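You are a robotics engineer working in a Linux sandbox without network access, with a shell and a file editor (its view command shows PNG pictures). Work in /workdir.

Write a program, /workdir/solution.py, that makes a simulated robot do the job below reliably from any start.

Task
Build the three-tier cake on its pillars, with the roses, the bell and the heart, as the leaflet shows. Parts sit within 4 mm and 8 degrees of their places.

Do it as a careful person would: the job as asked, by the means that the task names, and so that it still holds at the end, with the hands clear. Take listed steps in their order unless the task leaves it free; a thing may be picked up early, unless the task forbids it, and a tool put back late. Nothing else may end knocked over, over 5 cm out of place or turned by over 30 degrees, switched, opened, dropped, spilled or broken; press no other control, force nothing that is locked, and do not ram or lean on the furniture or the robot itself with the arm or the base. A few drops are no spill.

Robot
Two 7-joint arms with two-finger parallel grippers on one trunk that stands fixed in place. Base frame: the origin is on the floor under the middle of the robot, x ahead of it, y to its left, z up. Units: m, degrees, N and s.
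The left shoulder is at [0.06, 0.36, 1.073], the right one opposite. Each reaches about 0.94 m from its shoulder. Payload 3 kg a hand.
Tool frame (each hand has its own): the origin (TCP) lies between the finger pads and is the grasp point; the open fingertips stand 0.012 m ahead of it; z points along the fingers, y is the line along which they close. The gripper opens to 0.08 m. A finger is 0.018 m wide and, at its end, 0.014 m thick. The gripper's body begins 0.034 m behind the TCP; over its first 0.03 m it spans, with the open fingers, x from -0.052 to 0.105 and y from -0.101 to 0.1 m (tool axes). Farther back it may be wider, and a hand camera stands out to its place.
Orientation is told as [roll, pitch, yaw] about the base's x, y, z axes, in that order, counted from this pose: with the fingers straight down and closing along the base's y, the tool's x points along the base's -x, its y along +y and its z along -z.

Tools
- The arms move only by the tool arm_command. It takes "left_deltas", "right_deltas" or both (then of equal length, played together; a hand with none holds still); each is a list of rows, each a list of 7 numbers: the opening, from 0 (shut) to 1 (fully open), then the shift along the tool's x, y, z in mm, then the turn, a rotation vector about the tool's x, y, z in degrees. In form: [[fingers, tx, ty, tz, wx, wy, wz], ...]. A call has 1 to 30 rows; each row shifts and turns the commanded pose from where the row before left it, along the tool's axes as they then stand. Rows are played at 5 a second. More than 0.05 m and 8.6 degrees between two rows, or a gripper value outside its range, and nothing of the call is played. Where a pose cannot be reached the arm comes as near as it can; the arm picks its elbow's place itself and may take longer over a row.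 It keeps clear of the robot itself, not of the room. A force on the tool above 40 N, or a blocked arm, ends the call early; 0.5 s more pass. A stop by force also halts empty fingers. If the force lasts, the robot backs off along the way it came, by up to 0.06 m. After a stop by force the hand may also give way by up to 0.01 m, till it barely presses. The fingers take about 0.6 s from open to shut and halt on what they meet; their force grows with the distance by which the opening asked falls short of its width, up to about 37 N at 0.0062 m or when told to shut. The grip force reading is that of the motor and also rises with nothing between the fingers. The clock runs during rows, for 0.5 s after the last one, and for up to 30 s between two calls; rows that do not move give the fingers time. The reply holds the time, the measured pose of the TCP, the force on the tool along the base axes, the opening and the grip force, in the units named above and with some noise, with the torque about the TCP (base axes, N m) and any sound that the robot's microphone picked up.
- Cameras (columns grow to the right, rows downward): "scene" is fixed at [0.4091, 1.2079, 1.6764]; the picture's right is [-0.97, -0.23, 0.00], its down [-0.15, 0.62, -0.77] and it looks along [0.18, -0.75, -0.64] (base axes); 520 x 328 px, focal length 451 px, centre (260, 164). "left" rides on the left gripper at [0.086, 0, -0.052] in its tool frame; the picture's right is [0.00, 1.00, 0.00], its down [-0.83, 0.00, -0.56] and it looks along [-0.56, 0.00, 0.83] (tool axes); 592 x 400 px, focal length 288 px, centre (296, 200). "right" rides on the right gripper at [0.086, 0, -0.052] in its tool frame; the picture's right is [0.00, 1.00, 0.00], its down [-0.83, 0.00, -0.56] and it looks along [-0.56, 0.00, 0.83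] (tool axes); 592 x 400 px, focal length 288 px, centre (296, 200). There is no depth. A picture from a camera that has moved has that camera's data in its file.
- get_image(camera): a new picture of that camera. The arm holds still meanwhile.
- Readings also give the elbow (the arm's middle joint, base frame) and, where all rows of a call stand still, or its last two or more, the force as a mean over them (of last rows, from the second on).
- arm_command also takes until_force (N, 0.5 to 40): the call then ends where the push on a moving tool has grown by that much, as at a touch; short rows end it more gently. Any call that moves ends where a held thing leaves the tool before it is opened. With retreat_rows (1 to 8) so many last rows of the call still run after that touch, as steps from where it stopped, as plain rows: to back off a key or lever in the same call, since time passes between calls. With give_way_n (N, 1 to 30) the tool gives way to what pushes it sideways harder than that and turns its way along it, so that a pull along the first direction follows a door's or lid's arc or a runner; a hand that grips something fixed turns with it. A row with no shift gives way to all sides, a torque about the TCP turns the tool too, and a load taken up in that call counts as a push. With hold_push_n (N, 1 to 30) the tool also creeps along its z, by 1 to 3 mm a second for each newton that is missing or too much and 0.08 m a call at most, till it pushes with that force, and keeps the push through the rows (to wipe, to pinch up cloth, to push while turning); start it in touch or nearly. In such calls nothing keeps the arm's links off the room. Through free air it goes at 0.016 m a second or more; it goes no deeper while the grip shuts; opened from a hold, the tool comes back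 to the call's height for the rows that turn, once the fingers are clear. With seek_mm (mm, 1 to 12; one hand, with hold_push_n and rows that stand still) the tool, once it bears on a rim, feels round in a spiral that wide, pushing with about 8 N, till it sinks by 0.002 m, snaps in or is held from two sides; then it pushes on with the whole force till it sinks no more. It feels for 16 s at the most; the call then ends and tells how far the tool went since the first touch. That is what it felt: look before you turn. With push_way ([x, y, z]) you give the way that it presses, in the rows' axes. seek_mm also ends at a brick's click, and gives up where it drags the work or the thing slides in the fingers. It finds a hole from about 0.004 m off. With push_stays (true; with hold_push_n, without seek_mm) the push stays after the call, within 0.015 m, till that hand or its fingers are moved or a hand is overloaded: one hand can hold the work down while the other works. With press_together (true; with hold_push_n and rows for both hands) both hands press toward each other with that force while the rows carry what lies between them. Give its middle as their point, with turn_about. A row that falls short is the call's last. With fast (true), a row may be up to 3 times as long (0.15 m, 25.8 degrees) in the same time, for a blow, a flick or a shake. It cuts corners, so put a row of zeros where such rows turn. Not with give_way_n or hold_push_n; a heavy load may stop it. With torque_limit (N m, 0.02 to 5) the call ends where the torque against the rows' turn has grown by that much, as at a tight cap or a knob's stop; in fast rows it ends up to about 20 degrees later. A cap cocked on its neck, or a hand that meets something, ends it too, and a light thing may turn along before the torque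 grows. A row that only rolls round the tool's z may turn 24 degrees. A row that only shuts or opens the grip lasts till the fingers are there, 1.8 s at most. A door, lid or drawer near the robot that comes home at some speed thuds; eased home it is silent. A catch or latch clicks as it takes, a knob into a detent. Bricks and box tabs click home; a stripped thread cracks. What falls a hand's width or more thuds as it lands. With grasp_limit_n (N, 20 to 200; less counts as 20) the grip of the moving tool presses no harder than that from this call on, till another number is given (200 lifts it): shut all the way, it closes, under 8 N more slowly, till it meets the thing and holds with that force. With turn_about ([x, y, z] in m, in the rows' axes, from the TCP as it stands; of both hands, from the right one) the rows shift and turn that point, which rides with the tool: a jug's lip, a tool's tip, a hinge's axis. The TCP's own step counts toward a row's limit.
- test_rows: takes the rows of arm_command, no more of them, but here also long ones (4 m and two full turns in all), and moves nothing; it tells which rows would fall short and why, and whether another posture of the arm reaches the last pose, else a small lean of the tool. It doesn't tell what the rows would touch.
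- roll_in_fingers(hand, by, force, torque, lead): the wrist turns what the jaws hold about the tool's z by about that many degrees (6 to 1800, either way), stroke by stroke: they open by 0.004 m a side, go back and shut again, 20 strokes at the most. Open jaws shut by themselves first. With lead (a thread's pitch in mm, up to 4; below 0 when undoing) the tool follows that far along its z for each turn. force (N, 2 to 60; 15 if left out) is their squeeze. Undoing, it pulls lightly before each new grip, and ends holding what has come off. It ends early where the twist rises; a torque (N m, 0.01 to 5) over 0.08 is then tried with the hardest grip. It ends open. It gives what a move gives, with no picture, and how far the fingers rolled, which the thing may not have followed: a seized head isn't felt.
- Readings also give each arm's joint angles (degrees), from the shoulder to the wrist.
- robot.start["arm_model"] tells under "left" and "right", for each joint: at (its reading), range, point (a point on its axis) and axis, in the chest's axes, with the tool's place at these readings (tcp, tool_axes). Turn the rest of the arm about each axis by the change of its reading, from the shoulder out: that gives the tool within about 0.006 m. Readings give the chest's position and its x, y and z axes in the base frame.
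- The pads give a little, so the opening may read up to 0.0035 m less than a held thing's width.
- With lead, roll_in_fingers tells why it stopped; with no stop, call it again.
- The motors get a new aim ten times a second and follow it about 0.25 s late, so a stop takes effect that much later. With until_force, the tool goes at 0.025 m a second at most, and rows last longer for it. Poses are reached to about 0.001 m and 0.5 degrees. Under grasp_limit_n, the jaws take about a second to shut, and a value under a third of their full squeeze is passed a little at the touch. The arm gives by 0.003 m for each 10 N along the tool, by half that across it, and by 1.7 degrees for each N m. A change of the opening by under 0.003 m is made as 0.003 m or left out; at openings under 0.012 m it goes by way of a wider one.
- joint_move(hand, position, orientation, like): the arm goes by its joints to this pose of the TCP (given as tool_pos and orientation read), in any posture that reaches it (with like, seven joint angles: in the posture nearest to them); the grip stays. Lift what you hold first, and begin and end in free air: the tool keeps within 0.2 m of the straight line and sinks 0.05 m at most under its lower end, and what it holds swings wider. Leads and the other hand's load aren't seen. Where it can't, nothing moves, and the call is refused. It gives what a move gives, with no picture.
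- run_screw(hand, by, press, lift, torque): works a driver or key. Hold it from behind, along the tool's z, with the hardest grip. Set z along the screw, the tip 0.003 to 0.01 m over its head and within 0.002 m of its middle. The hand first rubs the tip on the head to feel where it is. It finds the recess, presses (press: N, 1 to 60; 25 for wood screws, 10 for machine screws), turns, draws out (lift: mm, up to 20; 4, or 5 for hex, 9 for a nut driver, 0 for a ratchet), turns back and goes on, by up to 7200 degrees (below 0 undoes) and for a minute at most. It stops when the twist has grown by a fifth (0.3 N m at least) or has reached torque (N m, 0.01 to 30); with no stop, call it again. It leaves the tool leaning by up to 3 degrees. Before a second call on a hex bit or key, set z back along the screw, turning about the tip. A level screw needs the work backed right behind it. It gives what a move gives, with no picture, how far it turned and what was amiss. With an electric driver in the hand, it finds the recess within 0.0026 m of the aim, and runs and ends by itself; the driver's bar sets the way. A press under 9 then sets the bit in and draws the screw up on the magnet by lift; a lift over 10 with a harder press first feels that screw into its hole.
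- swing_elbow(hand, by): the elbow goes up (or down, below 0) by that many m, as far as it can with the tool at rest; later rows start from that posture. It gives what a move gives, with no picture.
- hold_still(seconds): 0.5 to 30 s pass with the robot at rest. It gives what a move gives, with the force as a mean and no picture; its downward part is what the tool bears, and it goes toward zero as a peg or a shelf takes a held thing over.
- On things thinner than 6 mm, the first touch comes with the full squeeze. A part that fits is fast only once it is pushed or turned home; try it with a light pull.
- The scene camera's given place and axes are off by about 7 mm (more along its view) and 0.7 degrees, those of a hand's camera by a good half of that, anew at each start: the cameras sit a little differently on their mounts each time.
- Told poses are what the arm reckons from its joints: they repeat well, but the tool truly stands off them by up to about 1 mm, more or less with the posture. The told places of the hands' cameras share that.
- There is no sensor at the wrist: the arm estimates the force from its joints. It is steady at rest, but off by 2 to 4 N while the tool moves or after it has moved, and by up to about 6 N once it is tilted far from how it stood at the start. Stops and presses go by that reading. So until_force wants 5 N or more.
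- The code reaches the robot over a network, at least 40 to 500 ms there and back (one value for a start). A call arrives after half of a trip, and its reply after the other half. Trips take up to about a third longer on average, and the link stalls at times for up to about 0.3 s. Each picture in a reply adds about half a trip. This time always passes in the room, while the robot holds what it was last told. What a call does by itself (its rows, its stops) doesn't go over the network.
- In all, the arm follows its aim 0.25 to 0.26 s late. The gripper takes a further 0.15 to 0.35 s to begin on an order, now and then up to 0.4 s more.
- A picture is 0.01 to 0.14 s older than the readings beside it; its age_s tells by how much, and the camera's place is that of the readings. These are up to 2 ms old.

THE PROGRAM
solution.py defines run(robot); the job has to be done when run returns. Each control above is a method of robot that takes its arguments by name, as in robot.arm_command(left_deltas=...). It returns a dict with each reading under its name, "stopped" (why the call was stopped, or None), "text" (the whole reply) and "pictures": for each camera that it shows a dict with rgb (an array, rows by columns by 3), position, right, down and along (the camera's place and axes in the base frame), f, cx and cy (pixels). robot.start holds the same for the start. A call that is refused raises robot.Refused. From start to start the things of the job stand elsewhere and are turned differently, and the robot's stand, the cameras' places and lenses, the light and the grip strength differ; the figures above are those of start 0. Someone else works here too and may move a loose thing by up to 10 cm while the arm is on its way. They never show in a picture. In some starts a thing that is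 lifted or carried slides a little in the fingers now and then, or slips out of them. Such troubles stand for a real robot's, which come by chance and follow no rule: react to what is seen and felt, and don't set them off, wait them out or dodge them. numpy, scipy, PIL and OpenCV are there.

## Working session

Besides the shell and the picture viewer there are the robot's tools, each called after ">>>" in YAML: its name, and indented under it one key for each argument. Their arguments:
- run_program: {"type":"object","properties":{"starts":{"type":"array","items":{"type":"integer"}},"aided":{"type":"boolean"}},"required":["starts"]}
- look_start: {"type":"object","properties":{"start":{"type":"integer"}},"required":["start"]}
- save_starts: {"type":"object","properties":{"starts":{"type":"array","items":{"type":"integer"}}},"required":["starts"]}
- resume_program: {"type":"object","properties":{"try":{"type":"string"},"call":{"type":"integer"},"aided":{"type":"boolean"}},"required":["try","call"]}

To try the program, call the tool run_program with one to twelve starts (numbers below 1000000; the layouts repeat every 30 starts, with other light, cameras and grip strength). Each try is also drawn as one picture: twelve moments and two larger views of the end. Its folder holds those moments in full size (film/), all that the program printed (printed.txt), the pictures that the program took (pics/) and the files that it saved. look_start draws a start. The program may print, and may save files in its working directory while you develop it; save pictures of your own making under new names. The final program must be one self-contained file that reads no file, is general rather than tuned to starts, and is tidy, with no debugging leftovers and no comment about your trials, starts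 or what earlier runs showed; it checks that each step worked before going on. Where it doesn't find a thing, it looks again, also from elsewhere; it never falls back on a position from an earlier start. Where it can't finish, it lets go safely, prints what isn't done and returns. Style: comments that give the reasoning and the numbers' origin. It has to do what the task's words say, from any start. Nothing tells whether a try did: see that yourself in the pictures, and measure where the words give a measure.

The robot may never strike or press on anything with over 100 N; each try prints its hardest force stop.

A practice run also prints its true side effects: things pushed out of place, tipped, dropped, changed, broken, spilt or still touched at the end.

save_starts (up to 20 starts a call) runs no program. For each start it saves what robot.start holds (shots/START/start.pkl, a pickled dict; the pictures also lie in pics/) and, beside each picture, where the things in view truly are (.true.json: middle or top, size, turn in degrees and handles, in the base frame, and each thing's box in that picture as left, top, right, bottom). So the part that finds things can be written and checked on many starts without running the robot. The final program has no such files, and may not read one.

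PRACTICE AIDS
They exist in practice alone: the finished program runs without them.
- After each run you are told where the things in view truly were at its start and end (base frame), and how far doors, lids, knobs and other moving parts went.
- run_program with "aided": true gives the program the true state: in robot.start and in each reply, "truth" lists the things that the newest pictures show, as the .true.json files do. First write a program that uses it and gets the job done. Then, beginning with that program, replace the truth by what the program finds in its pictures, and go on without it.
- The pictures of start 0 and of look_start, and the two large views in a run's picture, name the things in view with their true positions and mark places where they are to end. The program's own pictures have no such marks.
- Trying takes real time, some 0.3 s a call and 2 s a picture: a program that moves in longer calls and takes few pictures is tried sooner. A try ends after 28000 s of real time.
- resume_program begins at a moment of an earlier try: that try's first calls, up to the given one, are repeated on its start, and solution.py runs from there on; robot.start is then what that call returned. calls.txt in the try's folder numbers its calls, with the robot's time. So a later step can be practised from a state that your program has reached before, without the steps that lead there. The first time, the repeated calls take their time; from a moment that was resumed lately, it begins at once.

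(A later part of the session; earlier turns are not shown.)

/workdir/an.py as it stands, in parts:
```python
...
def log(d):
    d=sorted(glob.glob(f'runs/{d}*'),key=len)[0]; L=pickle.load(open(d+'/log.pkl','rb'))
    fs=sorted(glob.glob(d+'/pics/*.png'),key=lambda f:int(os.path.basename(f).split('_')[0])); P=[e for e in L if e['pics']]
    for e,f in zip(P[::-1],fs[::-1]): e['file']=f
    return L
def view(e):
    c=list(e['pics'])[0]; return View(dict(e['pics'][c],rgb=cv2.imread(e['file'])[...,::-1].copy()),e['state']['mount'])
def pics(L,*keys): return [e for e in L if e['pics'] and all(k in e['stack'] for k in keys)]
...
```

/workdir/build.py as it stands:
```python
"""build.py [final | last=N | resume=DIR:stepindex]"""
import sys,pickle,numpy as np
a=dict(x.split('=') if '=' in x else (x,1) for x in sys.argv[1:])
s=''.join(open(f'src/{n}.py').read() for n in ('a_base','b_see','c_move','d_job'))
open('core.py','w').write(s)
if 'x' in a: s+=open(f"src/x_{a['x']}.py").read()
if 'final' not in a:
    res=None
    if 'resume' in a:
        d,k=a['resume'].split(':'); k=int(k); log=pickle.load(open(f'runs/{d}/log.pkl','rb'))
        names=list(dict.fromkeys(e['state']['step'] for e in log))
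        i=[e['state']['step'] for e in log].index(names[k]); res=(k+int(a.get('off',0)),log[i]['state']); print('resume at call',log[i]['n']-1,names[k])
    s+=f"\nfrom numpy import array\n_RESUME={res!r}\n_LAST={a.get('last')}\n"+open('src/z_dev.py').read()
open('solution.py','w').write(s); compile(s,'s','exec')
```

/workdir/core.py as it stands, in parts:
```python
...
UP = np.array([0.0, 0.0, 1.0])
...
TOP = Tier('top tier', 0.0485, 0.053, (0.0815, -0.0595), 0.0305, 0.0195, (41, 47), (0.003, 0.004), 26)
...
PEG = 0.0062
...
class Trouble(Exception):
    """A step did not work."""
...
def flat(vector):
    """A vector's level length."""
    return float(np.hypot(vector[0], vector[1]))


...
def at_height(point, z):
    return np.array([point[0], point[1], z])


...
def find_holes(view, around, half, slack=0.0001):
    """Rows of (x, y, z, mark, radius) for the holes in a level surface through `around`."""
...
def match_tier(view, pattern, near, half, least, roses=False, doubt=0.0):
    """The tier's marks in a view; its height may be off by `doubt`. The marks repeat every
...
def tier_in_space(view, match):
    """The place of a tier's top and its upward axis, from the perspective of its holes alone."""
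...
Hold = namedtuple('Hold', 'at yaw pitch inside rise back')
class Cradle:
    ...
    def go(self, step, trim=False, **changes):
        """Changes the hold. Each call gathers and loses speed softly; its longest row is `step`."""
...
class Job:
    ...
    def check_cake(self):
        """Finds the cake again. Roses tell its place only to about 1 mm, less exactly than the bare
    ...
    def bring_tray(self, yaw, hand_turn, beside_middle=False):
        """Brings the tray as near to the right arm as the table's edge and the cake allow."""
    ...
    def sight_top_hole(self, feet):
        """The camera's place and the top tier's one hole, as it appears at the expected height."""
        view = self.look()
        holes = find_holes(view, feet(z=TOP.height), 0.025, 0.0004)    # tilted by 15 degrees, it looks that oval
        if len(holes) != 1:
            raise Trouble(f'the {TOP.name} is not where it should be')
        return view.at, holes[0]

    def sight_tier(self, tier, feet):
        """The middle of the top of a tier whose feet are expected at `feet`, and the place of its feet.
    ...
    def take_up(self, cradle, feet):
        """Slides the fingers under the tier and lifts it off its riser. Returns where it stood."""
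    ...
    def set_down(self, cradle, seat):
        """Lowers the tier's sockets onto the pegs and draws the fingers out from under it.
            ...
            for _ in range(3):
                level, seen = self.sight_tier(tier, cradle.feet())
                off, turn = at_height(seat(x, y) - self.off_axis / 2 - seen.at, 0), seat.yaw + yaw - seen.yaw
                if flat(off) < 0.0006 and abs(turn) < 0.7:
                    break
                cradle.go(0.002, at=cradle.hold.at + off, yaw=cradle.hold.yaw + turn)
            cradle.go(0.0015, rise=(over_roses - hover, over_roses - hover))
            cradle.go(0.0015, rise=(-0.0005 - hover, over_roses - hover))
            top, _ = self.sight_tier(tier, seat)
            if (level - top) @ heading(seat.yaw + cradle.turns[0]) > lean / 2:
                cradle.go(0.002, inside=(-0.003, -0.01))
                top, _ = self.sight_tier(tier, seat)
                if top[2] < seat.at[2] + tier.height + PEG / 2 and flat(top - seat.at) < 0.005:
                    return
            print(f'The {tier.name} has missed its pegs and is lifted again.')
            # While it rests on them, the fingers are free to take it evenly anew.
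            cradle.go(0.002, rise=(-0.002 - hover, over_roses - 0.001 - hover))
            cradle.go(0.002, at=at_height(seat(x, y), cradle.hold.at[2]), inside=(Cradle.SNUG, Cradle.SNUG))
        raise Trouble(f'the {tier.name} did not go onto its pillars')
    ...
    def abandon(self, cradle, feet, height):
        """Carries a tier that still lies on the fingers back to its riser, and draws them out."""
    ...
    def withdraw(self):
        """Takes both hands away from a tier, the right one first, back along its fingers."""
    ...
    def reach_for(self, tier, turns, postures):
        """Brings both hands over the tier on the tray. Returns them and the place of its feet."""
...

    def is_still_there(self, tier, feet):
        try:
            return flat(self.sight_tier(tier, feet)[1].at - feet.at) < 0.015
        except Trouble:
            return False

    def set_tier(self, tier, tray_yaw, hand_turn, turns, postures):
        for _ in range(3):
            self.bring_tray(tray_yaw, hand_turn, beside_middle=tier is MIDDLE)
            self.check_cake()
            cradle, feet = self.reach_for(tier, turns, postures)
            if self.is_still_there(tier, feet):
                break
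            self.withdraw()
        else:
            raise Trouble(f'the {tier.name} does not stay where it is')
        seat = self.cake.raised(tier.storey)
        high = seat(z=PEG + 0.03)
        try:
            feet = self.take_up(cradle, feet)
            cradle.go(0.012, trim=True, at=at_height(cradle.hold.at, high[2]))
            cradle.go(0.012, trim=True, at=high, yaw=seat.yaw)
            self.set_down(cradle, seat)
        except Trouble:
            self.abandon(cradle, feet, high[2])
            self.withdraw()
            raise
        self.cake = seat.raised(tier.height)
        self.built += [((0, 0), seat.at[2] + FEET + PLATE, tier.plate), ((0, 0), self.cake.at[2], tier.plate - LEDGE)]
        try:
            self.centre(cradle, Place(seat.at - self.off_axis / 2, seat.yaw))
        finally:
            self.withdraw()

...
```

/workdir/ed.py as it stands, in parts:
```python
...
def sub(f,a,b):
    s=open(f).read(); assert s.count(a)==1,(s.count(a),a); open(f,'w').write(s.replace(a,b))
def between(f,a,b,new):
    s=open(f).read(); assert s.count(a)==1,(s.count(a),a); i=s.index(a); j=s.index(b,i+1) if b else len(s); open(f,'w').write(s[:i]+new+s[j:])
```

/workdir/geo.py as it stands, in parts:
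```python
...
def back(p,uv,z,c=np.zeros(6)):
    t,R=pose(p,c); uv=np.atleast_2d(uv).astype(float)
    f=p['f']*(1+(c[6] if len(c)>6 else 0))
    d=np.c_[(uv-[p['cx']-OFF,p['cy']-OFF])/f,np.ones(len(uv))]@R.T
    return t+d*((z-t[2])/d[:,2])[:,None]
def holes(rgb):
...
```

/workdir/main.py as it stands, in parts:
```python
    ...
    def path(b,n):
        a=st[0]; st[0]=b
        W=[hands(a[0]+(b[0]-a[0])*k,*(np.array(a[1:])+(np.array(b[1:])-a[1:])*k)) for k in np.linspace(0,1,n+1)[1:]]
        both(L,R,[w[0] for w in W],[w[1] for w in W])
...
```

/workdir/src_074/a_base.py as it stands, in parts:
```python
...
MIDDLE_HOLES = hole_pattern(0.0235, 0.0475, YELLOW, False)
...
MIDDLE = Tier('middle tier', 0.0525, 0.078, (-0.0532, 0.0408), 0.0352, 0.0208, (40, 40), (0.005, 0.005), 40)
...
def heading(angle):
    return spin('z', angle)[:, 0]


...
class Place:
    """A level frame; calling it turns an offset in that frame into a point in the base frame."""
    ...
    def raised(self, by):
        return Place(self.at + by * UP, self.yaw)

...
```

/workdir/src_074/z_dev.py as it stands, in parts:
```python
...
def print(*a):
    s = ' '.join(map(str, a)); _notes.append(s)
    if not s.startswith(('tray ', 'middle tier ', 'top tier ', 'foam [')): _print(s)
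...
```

View /workdir/v/a.png

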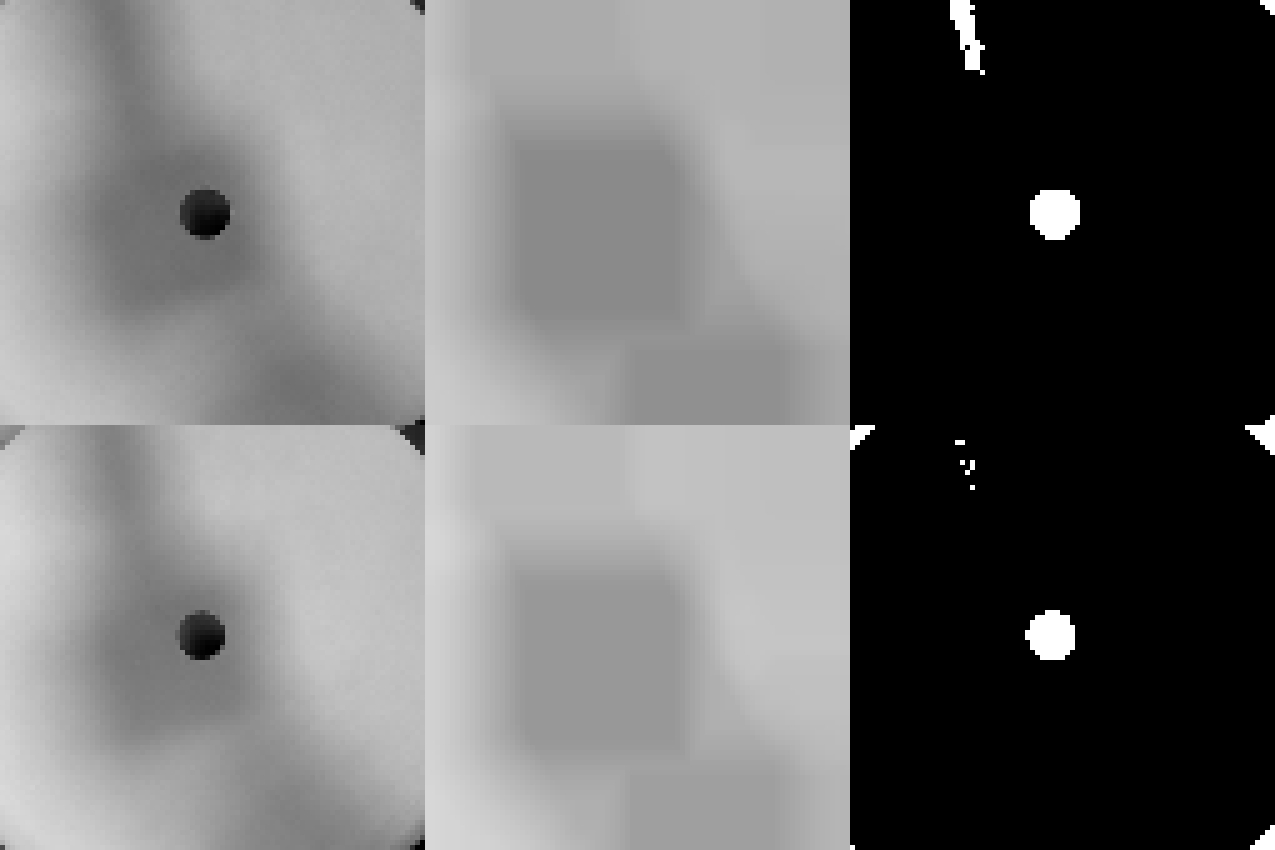

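```bash
cd /workdir; cat > t85.py <<'E'
from an import *
import sys,core; sys.modules['solution']=core
for d in sorted(glob.glob(sys.argv[1])):
    if not os.path.exists(d+'/log.pkl'): continue
    L=log(d[5:])
    es=[e for e in pics(L,'set_middle_tier','set_down')]
    if not es: continue
    out=[]
    st=es[0]['state']; seat=Place(*st['cake']).raised(MIDDLE.storey)
    way=heading(seat.yaw-98)
    for e in es:
        h=Hold(*e['cradle'][0]); v=view(e)
        feet=Place(h.at,h.yaw) if h.rise[0]==0 else seat
        m=match_tier(v,MIDDLE_HOLES,feet.raised(MIDDLE.height),0.08,2)
        if not m: out.append('none'); continue
        top,axis=tier_in_space(v,m)
        o=(top.at-seat(z=MIDDLE.height))*1000
        out.append(f"{'H' if h.rise[0]==0 else 'L' if h.inside[0]>0 else 'O'}[{o@way:.1f} z{o[2]:.1f} t{np.degrees(np.arcsin(axis@way)):.1f} n{len(m.seen)}]")
    print(d[5:],' '.join(out))
E
python3 t85.py 'runs/074*'; grep -n "Tier\|^MIDDLE\|^TOP\|PEG" src/a_base.py | head -20
```

```text
074_start141 H[1.2 z9.5 t0.5 n4] H[-0.5 z9.4 t0.3 n4] H[-0.2 z9.2 t0.3 n4] L[-1.5 z2.6 t-1.5 n4] O[1.0 z0.3 t0.2 n3]
074_start142 H[-0.2 z9.3 t0.0 n4] H[-0.5 z9.1 t0.0 n4] H[-0.2 z9.2 t-0.2 n4] L[-0.8 z2.6 t-1.3 n3] H[-0.2 z8.9 t-0.1 n4] H[-1.1 z8.8 t-0.1 n4] H[0.0 z8.6 t-0.3 n4] L[-1.7 z2.2 t-1.2 n3] O[0.8 z-0.2 t-0.1 n4]
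074_start143 H[-0.5 z9.9 t-0.4 n3] H[-0.7 z9.6 t0.1 n4] H[0.5 z9.6 t0.0 n4] L[-1.3 z3.0 t-1.5 n3] O[-1.8 z0.5 t-0.2 n4]
074_start144 H[1.8 z8.0 t0.9 n4] H[1.0 z8.4 t0.5 n4] L[-0.8 z1.7 t-1.1 n4] O[1.8 z0.6 t0.2 n3]
074_start145 H[-0.0 z8.5 t0.5 n4] H[0.6 z8.6 t0.4 n4] L[-0.8 z2.1 t-1.4 n4] O[1.6 z0.7 t0.2 n3]
074_start146 H[0.5 z8.6 t0.1 n4] H[0.7 z8.4 t0.0 n4] H[0.8 z8.3 t0.1 n4] L[-2.1 z2.2 t-1.5 n4] O[1.1 z0.1 t0.1 n3]
074_start147 H[0.8 z8.9 t-0.0 n4] H[-0.2 z8.8 t0.0 n4] L[-1.2 z2.9 t-1.5 n4] O[0.8 z0.9 t-0.0 n3]
074_start148 H[0.4 z9.2 t-0.7 n4] H[-0.2 z9.4 t-0.3 n4] L[-1.6 z2.7 t-1.7 n3] O[1.6 z0.1 t0.2 n3]
074_start149 H[0.4 z8.7 t0.4 n4] L[-1.0 z2.3 t-1.4 n4] O[1.3 z0.2 t0.2 n3]
074_start150 H[-0.4 z9.1 t-1.1 n5] H[-1.0 z9.0 t-1.0 n5] L[-2.2 z3.1 t-2.1 n3] O[1.0 z0.3 t-0.1 n4]
074_start160 H[0.1 z9.2 t-0.1 n4] H[-0.8 z9.3 t0.2 n3] H[0.2 z9.3 t0.5 n3] L[-0.4 z1.9 t-0.7 n3] H[-0.8 z9.6 t-0.3 n3] H[-0.6 z9.8 t-0.4 n3] H[-0.4 z9.4 t-0.4 n3] L[-2.0 z2.3 t0.0 n3] O[-0.8 z-0.0 t0.2 n3]
074_start162 H[0.3 z8.8 t0.3 n4] H[0.4 z8.8 t0.4 n4] L[-1.1 z2.3 t-0.9 n3] O[0.5 z0.4 t0.0 n3]
53:MIDDLE_HOLES = hole_pattern(0.0235, 0.0475, YELLOW, False)
54:TOP_HOLES = np.array([(0, 0, SMALL)])
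64:Tier = namedtuple('Tier', 'name height plate on_tray storey room pitch inside carrying')
65:MIDDLE = Tier('middle tier', 0.0525, 0.078, (-0.0532, 0.0408), 0.0352, 0.0208, (40, 40), (0.005, 0.005), 40)
66:TOP = Tier('top tier', 0.0485, 0.053, (0.0815, -0.0595), 0.0305, 0.0195, (41, 47), (0.003, 0.004), 26)
70:PEG = 0.0062
```

```bash
cd /workdir; cat > e52.py <<'E'
from ed import *
sub(D,"""        if len(holes) != 1:
            raise Trouble(f'the {TOP.name} is not where it should be')
        return view.at, holes[0]
""","""        misses = [flat(hole[:3] - feet.at) for hole in holes]
        if min(misses, default=1) > 0.025:    # further out, the tier's edge may pass for a hole
            raise Trouble(f'the {TOP.name} is not where it should be')
        return view.at, holes[np.argmin(misses)]
""")
sub(D,"""            top, _ = self.sight_tier(tier, seat)
            if (level - top) @ heading(seat.yaw + cradle.turns[0]) > lean / 2:
""","""            # That drop shows best in the middle tier's height, and in the top tier's lean.
            top, _ = self.sight_tier(tier, seat)
            sunk, leant = seat.at[2] + tier.height + PEG - top[2], (level - top) @ heading(seat.yaw + cradle.turns[0])
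            if sunk > PEG / 4 if tier is MIDDLE else leant > lean / 2:
""")
between(D,"    def is_still_there(self, tier, feet):","        self.cake = seat.raised(tier.height)\n",'''    def carry(self, cradle, feet, seat):
        """Takes the tier from its riser to its pillars. Where that fails, it is put back."""
        if flat(self.sight_tier(cradle.tier, feet)[1].at - feet.at) > 0.015:
            raise Trouble(f'the {cradle.tier.name} has been moved')
        high = seat(z=PEG + 0.03)
        try:
            feet = self.take_up(cradle, feet)
            cradle.go(0.012, trim=True, at=at_height(cradle.hold.at, high[2]))
            cradle.go(0.012, trim=True, at=high, yaw=seat.yaw)
            self.set_down(cradle, seat)
        except Trouble:
            self.abandon(cradle, feet, high[2])
            raise

    def set_tier(self, tier, tray_yaw, hand_turn, turns, postures):
        for tries_left in (2, 1, 0):
            self.bring_tray(tray_yaw, hand_turn, beside_middle=tier is MIDDLE)
            self.check_cake()
            cradle, feet = self.reach_for(tier, turns, postures)
            seat = self.cake.raised(tier.storey)
            try:
                self.carry(cradle, feet, seat)
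                break
            except Trouble as trouble:
                self.withdraw()
                if not tries_left:
                    raise
                print(f'It is tried again: {trouble}.')
''')
E
cat ed.py; python3 e52.py; python3 build.py; sed -n '/def carry/,/def set_middle_tier/p' src/d_job.py; awk 'length>120' core.py
```

```text
A,B,C,D,Z=[f'/workdir/src/{n}.py' for n in ('a_base','b_see','c_move','d_job','z_dev')]
def sub(f,a,b):
    s=open(f).read(); assert s.count(a)==1,(s.count(a),a); open(f,'w').write(s.replace(a,b))
def between(f,a,b,new):
    s=open(f).read(); assert s.count(a)==1,(s.count(a),a); i=s.index(a); j=s.index(b,i+1) if b else len(s); open(f,'w').write(s[:i]+new+s[j:])
    def carry(self, cradle, feet, seat):
        """Takes the tier from its riser to its pillars. Where that fails, it is put back."""
        if flat(self.sight_tier(cradle.tier, feet)[1].at - feet.at) > 0.015:
            raise Trouble(f'the {cradle.tier.name} has been moved')
        high = seat(z=PEG + 0.03)
        try:
            feet = self.take_up(cradle, feet)
            cradle.go(0.012, trim=True, at=at_height(cradle.hold.at, high[2]))
            cradle.go(0.012, trim=True, at=high, yaw=seat.yaw)
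            self.set_down(cradle, seat)
        except Trouble:
            self.abandon(cradle, feet, high[2])
            raise

    def set_tier(self, tier, tray_yaw, hand_turn, turns, postures):
        for tries_left in (2, 1, 0):
            self.bring_tray(tray_yaw, hand_turn, beside_middle=tier is MIDDLE)
            self.check_cake()
            cradle, feet = self.reach_for(tier, turns, postures)
            seat = self.cake.raised(tier.storey)
            try:
                self.carry(cradle, feet, seat)
                break
            except Trouble as trouble:
                self.withdraw()
                if not tries_left:
                    raise
                print(f'It is tried again: {trouble}.')
        self.cake = seat.raised(tier.height)
        self.built += [((0, 0), seat.at[2] + FEET + PLATE, tier.plate), ((0, 0), self.cake.at[2], tier.plate - LEDGE)]
        try:
            self.centre(cradle, Place(seat.at - self.off_axis / 2, seat.yaw))
        finally:
            self.withdraw()

    def set_middle_tier(self):
```

```bash
cd /workdir; cat > t86.py <<'E'
from an import *
import sys,core; sys.modules['solution']=core
n=0;bad=0
for d in sorted(glob.glob('runs/06[0-9]*')+glob.glob('runs/07*')):
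    if not os.path.exists(d+'/log.pkl'): continue
    L=log(d[5:])
    for e in pics(L,'sight_top_hole'):
        if 'cradle' not in e or 'file' not in e: continue
        h=e['cradle'][0]; v=view(e)
        if 'is_still_there' in e['stack']: at=h[0]-0.08*UP
        elif 'take_up' in e['stack'] or (h[4][0]==0): at=h[0]
        else: at=Place(*e['state']['cake']).at+UP*(TOP.storey if 'set_down' in e['stack'] else -TOP.height)
        holes=find_holes(v,at+UP*TOP.height,0.025,0.0004); n+=1
        m=sorted(flat(x[:3]-at) for x in holes)
        if len(holes)!=1 or m[0]>0.008: bad+=1; print(d,e['n'],e['stack'][2:4],np.round(m,4))
print(n,bad)
E
python3 t86.py 2>&1 | tail -30
cat > src/x_again.py <<'E'


_failed = set()
_set_down = Job.set_down
def _failing(s, cradle, seat):
    if cradle.tier.name not in _failed:
        _failed.add(cradle.tier.name)
        raise Trouble('practice failure over the pillars')
    _set_down(s, cradle, seat)
Job.set_down = _failing
E
python3 build.py resume=074_start146:8 last=2 x=again
```

```text
runs/069_start132 456 ['sight_tier', 'set_down'] [0.0136]
runs/072_start132 112 ['sight_tier', '_sight'] [0.0104]
runs/072_start132 158 ['sight_tier', '_sight'] [0.0091]
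runs/074_start146 443 ['sight_tier', 'take_up'] [0.0014 0.0351]
680 4
resume at call 414 the top tier
```

>>> resume_program:
  try: "074_start146"
  call: 414

```text
start 146: the program ran to its end; ended at 973 s after 159 calls; force stops 0; side effects: none; picture: runs/075_start146/film.png
truly, at the start (base frame, m): bottom cake tier middle [0.73, 0.197, 0.773], turned -93.0 degrees; middle cake tier middle [0.672, 0.537, 0.794], turned -68.0 degrees; top cake tier middle [0.835, 0.496, 0.792], turned -68.0 degrees; large sugar rose middle [0.605, -0.038, 0.766], turned -86.0 degrees; small sugar rose middle [0.662, -0.033, 0.764], turned -86.0 degrees; short pillar middle [0.778, -0.025, 0.78], turned -86.0 degrees; long pillar middle [0.838, -0.02, 0.789], turned -86.0 degrees; large sugar rose middle [0.61, -0.1, 0.766], turned -86.0 degrees; small sugar rose middle [0.667, -0.095, 0.764], turned -86.0 degrees; short pillar middle [0.782, -0.086, 0.78], turned -86.0 degrees; long pillar middle [0.842, -0.082, 0.789], turned -86.0 degrees; large sugar rose middle [0.614, -0.162, 0.766], turned -86.0 degrees; small sugar rose middle [0.671, -0.157, 0.764], turned -86.0 degrees; short pillar middle [0.787, -0.148, 0.78], turned -86.0 degrees; long pillar middle [0.847, -0.144, 0.789], turned -86.0 degrees; large sugar rose middle [0.619, -0.224, 0.766], turned -86.0 degrees
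truly, at the end (base frame, m): bottom cake tier middle [0.73, 0.197, 0.773], turned -93.0 degrees; middle cake tier middle [0.732, 0.198, 0.868], turned -93.0 degrees; top cake tier middle [0.732, 0.196, 0.949], turned -92.0 degrees; large sugar rose middle [0.734, 0.269, 0.806], turned -93.0 degrees; small sugar rose middle [0.734, 0.245, 0.893], turned -93.0 degrees; short pillar middle [0.709, 0.222, 0.895], turned -94.0 degrees; large sugar rose middle [0.658, 0.2, 0.806], turned -93.0 degrees; small sugar rose middle [0.684, 0.2, 0.893], turned -94.0 degrees; heart topper middle [0.732, 0.196, 0.982], turned -94.0 degrees; tier tray middle [0.576, 0.425, 0.754], turned -135.0 degrees; cake leaflet middle [1.073, 0.048, 0.873], turned -82.0 degrees; decoration board middle [0.576, -0.092, 0.75], turned -85.0 degrees
It is tried again: practice failure over the pillars.
The cake is built.
calls 159
```

```bash
cd /workdir; python3 build.py resume=074_start142:5 last=1 x=again
```

```text
resume at call 191 the middle tier
```

>>> resume_program:
  try: "074_start142"
  call: 191

```text
start 142: the program ran to its end; ended at 512 s after 124 calls; force stops 0; side effects: none; picture: runs/076_start142/film.png
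truly, at the start (base frame, m): bottom cake tier middle [0.746, 0.192, 0.773], turned -90.0 degrees; middle cake tier middle [0.768, 0.584, 0.794], turned -81.0 degrees; top cake tier middle [0.916, 0.506, 0.792], turned -81.0 degrees; large sugar rose middle [0.599, -0.022, 0.766], turned -87.0 degrees; small sugar rose middle [0.656, -0.018, 0.764], turned -87.0 degrees; short pillar middle [0.772, -0.011, 0.78], turned -87.0 degrees; long pillar middle [0.832, -0.008, 0.789], turned -87.0 degrees; large sugar rose middle [0.603, -0.084, 0.766], turned -87.0 degrees; small sugar rose middle [0.66, -0.08, 0.764], turned -87.0 degrees; short pillar middle [0.776, -0.073, 0.78], turned -87.0 degrees; long pillar middle [0.836, -0.07, 0.789], turned -87.0 degrees; large sugar rose middle [0.607, -0.146, 0.766], turned -87.0 degrees; small sugar rose middle [0.664, -0.142, 0.764], turned -87.0 degrees; short pillar middle [0.78, -0.135, 0.78], turned -87.0 degrees; long pillar middle [0.839, -0.131, 0.789], turned -87.0 degrees; large sugar rose middle [0.61, -0.208, 0.766], turned -87.0 degrees
truly, at the end (base frame, m): bottom cake tier middle [0.746, 0.192, 0.773], turned -90.0 degrees; middle cake tier middle [0.745, 0.192, 0.868], turned -90.0 degrees; top cake tier middle [0.677, 0.393, 0.792], turned -56.0 degrees; small sugar rose middle [0.52, 0.011, 0.764], turned -86.0 degrees; short pillar middle [0.636, 0.018, 0.78], turned -86.0 degrees; long pillar middle [0.781, 0.229, 0.802], turned -89.0 degrees; large sugar rose middle [0.745, 0.264, 0.806], turned -89.0 degrees; small sugar rose middle [0.524, -0.051, 0.764], turned -86.0 degrees; short pillar middle [0.64, -0.044, 0.78], turned -86.0 degrees; small sugar rose middle [0.528, -0.114, 0.764],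 turned -86.0 degrees; short pillar middle [0.643, -0.105, 0.78], turned -86.0 degrees; long pillar middle [0.709, 0.227, 0.802], turned -91.0 degrees; large sugar rose middle [0.674, 0.192, 0.806], turned -89.0 degrees; small sugar rose middle [0.532, -0.176, 0.764], turned -86.0 degrees; short pillar middle [0.648, -0.168, 0.78], turned -86.0 degrees; heart topper middle [0.59, -0.142, 0.78], turned -86.0 degrees
It is tried again: practice failure over the pillars.
The cake is built.
calls 124
```

```bash
cd /workdir; cat src/a_base.py; python3 build.py final; cp -r src src_077; cp solution.py final_077.py; python3 -m pyflakes solution.py 2>&1 | head; grep -n -i "start [0-9]\|trial\|debug\|truth\|pickle\|open(" solution.py; wc -l solution.py
```

```text
"""Builds the three-tier pillar cake in the order of the leaflet.

The left hand sets all small parts and its camera does all measuring. A tier is too soft to be
squeezed, so both hands carry it on their open fingers. The foam with the parts and the tray with
the tiers stand partly out of reach: they are drawn nearer first and put back at the end. A part
that slips out of the fingers is looked for, taken up, turned upright with the right hand's help
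and stood in the foam again.

Lengths are in m and angles in degrees. The sizes are those of the kit's parts; where the things
stand is found in the pictures.
"""
from collections import namedtuple
from contextlib import suppress
from itertools import combinations, product

import cv2
import numpy as np
from scipy.ndimage import map_coordinates
from scipy.optimize import least_squares
from scipy.spatial.transform import Rotation

UP = np.array([0.0, 0.0, 1.0])

# ---- The robot, from its description ----
FINGERS_DOWN = np.diag([-1.0, 1.0, -1.0])    # the tool's axes at orientation [0, 0, 0]
FULL_OPENING = 0.08
SHOULDER = np.array([0.06, 0.36, 1.073])     # the left one
UPRIGHT_REACH = 0.775                        # from there to the wrist, with 25 mm to spare
LEANING_REACH = 0.86                         # with the fingers leaning outward by 18 degrees
WRIST = 0.21                                 # behind the TCP
# A hand's body as boxes, each from and to in the tool's x, y and z: the palm, the block on its back,
# the camera with its stalk, and the wrist.
HAND_BOXES = [((-0.021, 0.021), (-0.101, 0.101), (-0.06, -0.034)), ((-0.052, -0.02), (-0.02, 0.02), (-0.08, -0.038)),
              ((0.02, 0.105), (-0.02, 0.02), (-0.075, -0.04)), ((-0.045, 0.045), (-0.045, 0.045), (-0.2, -0.11))]
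LEFT_PARK = np.array([0.48, 0.3, 1.1])
RIGHT_PARK = np.array([0.35, -0.45, 1.1])    # out of the left hand's way
RIGHT_READY = np.array([0.4, -0.1, 1.05])    # in free air before the table
HANDOVER = np.array([0.52, -0.03, 1.05])     # in free air, where both arms reach with ease
OVERHANG_MARGIN = 0.06                       # a slab's middle stays this far behind the table's edge

# ---- The kit ----
SMALL, LARGE, PINK, YELLOW = range(4)        # marks in a picture: 6 mm hole, 11 mm hole, roses


def hole_pattern(pillar, rose, colour, middle):
    """Rows of (x, y, mark) on a tier's top: the holes, far ones first, and the roses in them."""
    holes = [(x * pillar, y * pillar, LARGE) for x in (1, -1) for y in (1, -1)]
    holes += [(x * rose, y * rose, SMALL) for x, y in ((1, 0), (0, 1), (0, -1), (-1, 0))]
    return np.array(holes + [(*hole[:2], colour) for hole in holes[4:]] + [(0, 0, SMALL)] * middle)


BOTTOM_HOLES = hole_pattern(0.036, 0.072, PINK, True)
MIDDLE_HOLES = hole_pattern(0.0235, 0.0475, YELLOW, False)
TOP_HOLES = np.array([(0, 0, SMALL)])
BOTTOM_HEIGHT = 0.0665                       # from the table to the icing on top
BOTTOM_RADIUS = 0.097
BOARD_HEIGHT = 0.006
BOARD_RADIUS = 0.12                          # the board under the bottom tier

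# An upper tier: its height from feet to top, its plate's radius, where it stands on the tray, how
# far its feet stand over the tier below, and the room between its plate and the roses down there.
# Then, for the left and the right hand: their pitch and how far their pads go in under the rim at
# the riser, which stops the fingertips, and their pitch while carrying.
Tier = namedtuple('Tier', 'name height plate on_tray storey room pitch inside carrying')
MIDDLE = Tier('middle tier', 0.0525, 0.078, (-0.0532, 0.0408), 0.0352, 0.0208, (40, 40), (0.005, 0.005), 40)
TOP = Tier('top tier', 0.0485, 0.053, (0.0815, -0.0595), 0.0305, 0.0195, (41, 47), (0.003, 0.004), 26)
FEET = 0.007                                 # sockets under a plate, which take the pillars' pegs
PLATE = 0.003                                # its thickness
LEDGE = 0.016                                # by which it is wider than its cake
PEG = 0.0062
RISER = 0.028                                # a tier's feet over the table while it is on the tray
TRAY_HALF = np.array([0.1496, 0.1345])
TRAY_RIM = 0.012

FOAM_HALF = np.array([0.15, 0.12])
FOAM_HEIGHT = 0.02
FOAM_DEPTH = 0.016                           # of a stem in the foam
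COLUMNS = (0.093, 0.031, -0.031, -0.093)

# A small part: its places in the foam, the hole that it takes, its width in the fingers, and,
# measured up from its tip, where it is gripped, where its top is and how deep it goes into a tier.
Part = namedtuple('Part', 'name slots hole width grip top depth')
LARGE_ROSE = Part('large rose', [(-0.116, y) for y in COLUMNS], SMALL, 0.030, 0.035, 0.043, 0.0225)
SMALL_ROSE = Part('small rose', [(-0.0587, y) for y in COLUMNS], SMALL, 0.022, 0.034, 0.040, 0.022)
BELL = Part('bell', [(-0.0007, 0.062)], SMALL, 0.0213, 0.0415, 0.049, 0.0225)
HEART = Part('heart', [(-0.0007, -0.062)], SMALL, 0.006, 0.0565, 0.073, 0.022)    # gripped over its thick neck
SHORT_PILLAR = Part('short pillar', [(0.0572, y) for y in COLUMNS], LARGE, 0.017, 0.058, 0.072, 0.036)
LONG_PILLAR = Part('long pillar', [(0.1173, y) for y in COLUMNS], LARGE, 0.020, 0.074, 0.091, 0.0505)
PARTS = (LARGE_ROSE, SMALL_ROSE, BELL, HEART, SHORT_PILLAR, LONG_PILLAR)
SLOTS = np.array([(*slot, part.hole) for part in PARTS for slot in part.slots])
# Each slot shows either as a hole or, in the roses' rows, as a rose.
FOAM_MARKS = np.vstack([SLOTS, [(*slot, PINK) for slot in LARGE_ROSE.slots],
                        [(*slot, YELLOW) for slot in SMALL_ROSE.slots]])
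ROSE_MIDDLE = {PINK: 0.0335, YELLOW: 0.031}  # the middle of a rose's head over its tip
# Half the outline of a stem's pointed end, as (height, radius), for each size of hole.
TIP_OUTLINE = {SMALL: [(-0.0005, 0.0006), (0.0023, 0.0025), (0.009, 0.0025)],
               LARGE: [(-0.0025, 0.001), (0.0035, 0.0048), (0.013, 0.005)]}
# Half a whole part's outline, likewise: three places on the stem and three on the head. A part that
# lies is taken up by the middle of its head.
THIN = [(0.005, 0.0025), (0.011, 0.0025), (0.017, 0.0025)]
OUTLINE = {
    LARGE_ROSE.name: np.array(THIN + [(0.029, 0.0125), (0.034, 0.015), (0.039, 0.015)]),
    SMALL_ROSE.name: np.array(THIN + [(0.028, 0.0095), (0.032, 0.011), (0.036, 0.011)]),
    BELL.name: np.array(THIN + [(0.0245, 0.013), (0.031, 0.0105), (0.038, 0.009)]),
    HEART.name: np.array(THIN + [(0.05, 0.014), (0.058, 0.019), (0.064, 0.0198)]),
    SHORT_PILLAR.name: np.array([(0.007, 0.005), (0.018, 0.005), (0.029, 0.005),
                                 (0.039, 0.0083), (0.051, 0.008), (0.063, 0.0083)]),
    LONG_PILLAR.name: np.array([(0.007, 0.005), (0.025, 0.005), (0.043, 0.005),
                                (0.054, 0.0098), (0.068, 0.0095), (0.082, 0.0098)])}
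COLOUR = {LARGE_ROSE.name: PINK, SMALL_ROSE.name: YELLOW, HEART.name: YELLOW}
STEM_GRIP = 0.015                            # the right TCP from a head; its fingertips reach 13 mm further
HOVER = 0.035                                # a tip this high hides no hole, even if it has slid down


class Trouble(Exception):
    """A step did not work."""


class Slipped(Trouble):
    """A part has left the fingers."""


# ---------------------------------------------------------------- geometry

def spin(axis, angle):
    return Rotation.from_euler(axis, angle, degrees=True).as_matrix()


def heading(angle):
    return spin('z', angle)[:, 0]


def upright(yaw, lean=0.0):
    """Tool axes with the fingers down, leaning forward (away from the camera) by `lean`."""
    return spin('z', yaw) @ FINGERS_DOWN @ spin('y', -lean)


def slanted(towards, pitch):
    """Tool axes with the camera on top and the fingers pointing `pitch` below level."""
    return upright(towards + 180, pitch - 90)


def wrapped(angle, period=360.0):
    return (angle + period / 2) % period - period / 2


def yaw_of(axes):
    """A hand's turn about the vertical, within the wrist's range of about -210 to 150."""
    return wrapped(np.degrees(np.arctan2(-axes[0, 1], axes[1, 1])) + 30) - 30


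def flat(vector):
    """A vector's level length."""
    return float(np.hypot(vector[0], vector[1]))


def unit(vectors):
    return vectors / (np.linalg.norm(vectors, axis=-1, keepdims=True) + 1e-12)


def frame(first, second):
    """Axes whose x is `first` and whose y leans toward `second`."""
    third = unit(np.cross(first, second))
    return np.array([first, np.cross(third, first), third]).T


def at_height(point, z):
    return np.array([point[0], point[1], z])


class Place:
    """A level frame; calling it turns an offset in that frame into a point in the base frame."""

    def __init__(self, at, yaw):
        self.at, self.yaw = np.array(at, float), float(yaw)

    def __call__(self, x=0.0, y=0.0, z=0.0):
        return self.at + spin('z', self.yaw) @ [x, y, z]

    def points(self, offsets):
        return self.at + np.asarray(offsets)[:, :2] @ spin('z', self.yaw)[:, :2].T

    def local(self, point):
        return (point - self.at) @ spin('z', self.yaw)

    def raised(self, by):
        return Place(self.at + by * UP, self.yaw)

    def towards(self, other, share):
        return Place(self.at + share * (other.at - self.at), self.yaw + share * (other.yaw - self.yaw))

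    def gap(self, half, points):
        """The level distance from a rectangle of these half sizes, lying here, to the points."""
        return np.linalg.norm(np.maximum(np.abs(self.local(points)[..., :2]) - half, 0), axis=-1)


# Something that stands in the way: the middle of its top, and a rectangle widened by a radius.
Block = namedtuple('Block', 'top half radius')


def relief(blocks, points, margin=0.0):
    """The height of the highest block that is under each point, or within `margin` of that."""
    return np.max([top.at[2] * (top.gap(half, points) <= radius + margin) for top, half, radius in blocks], 0)


python3.13: No module named pyflakes
1715 solution.py
```

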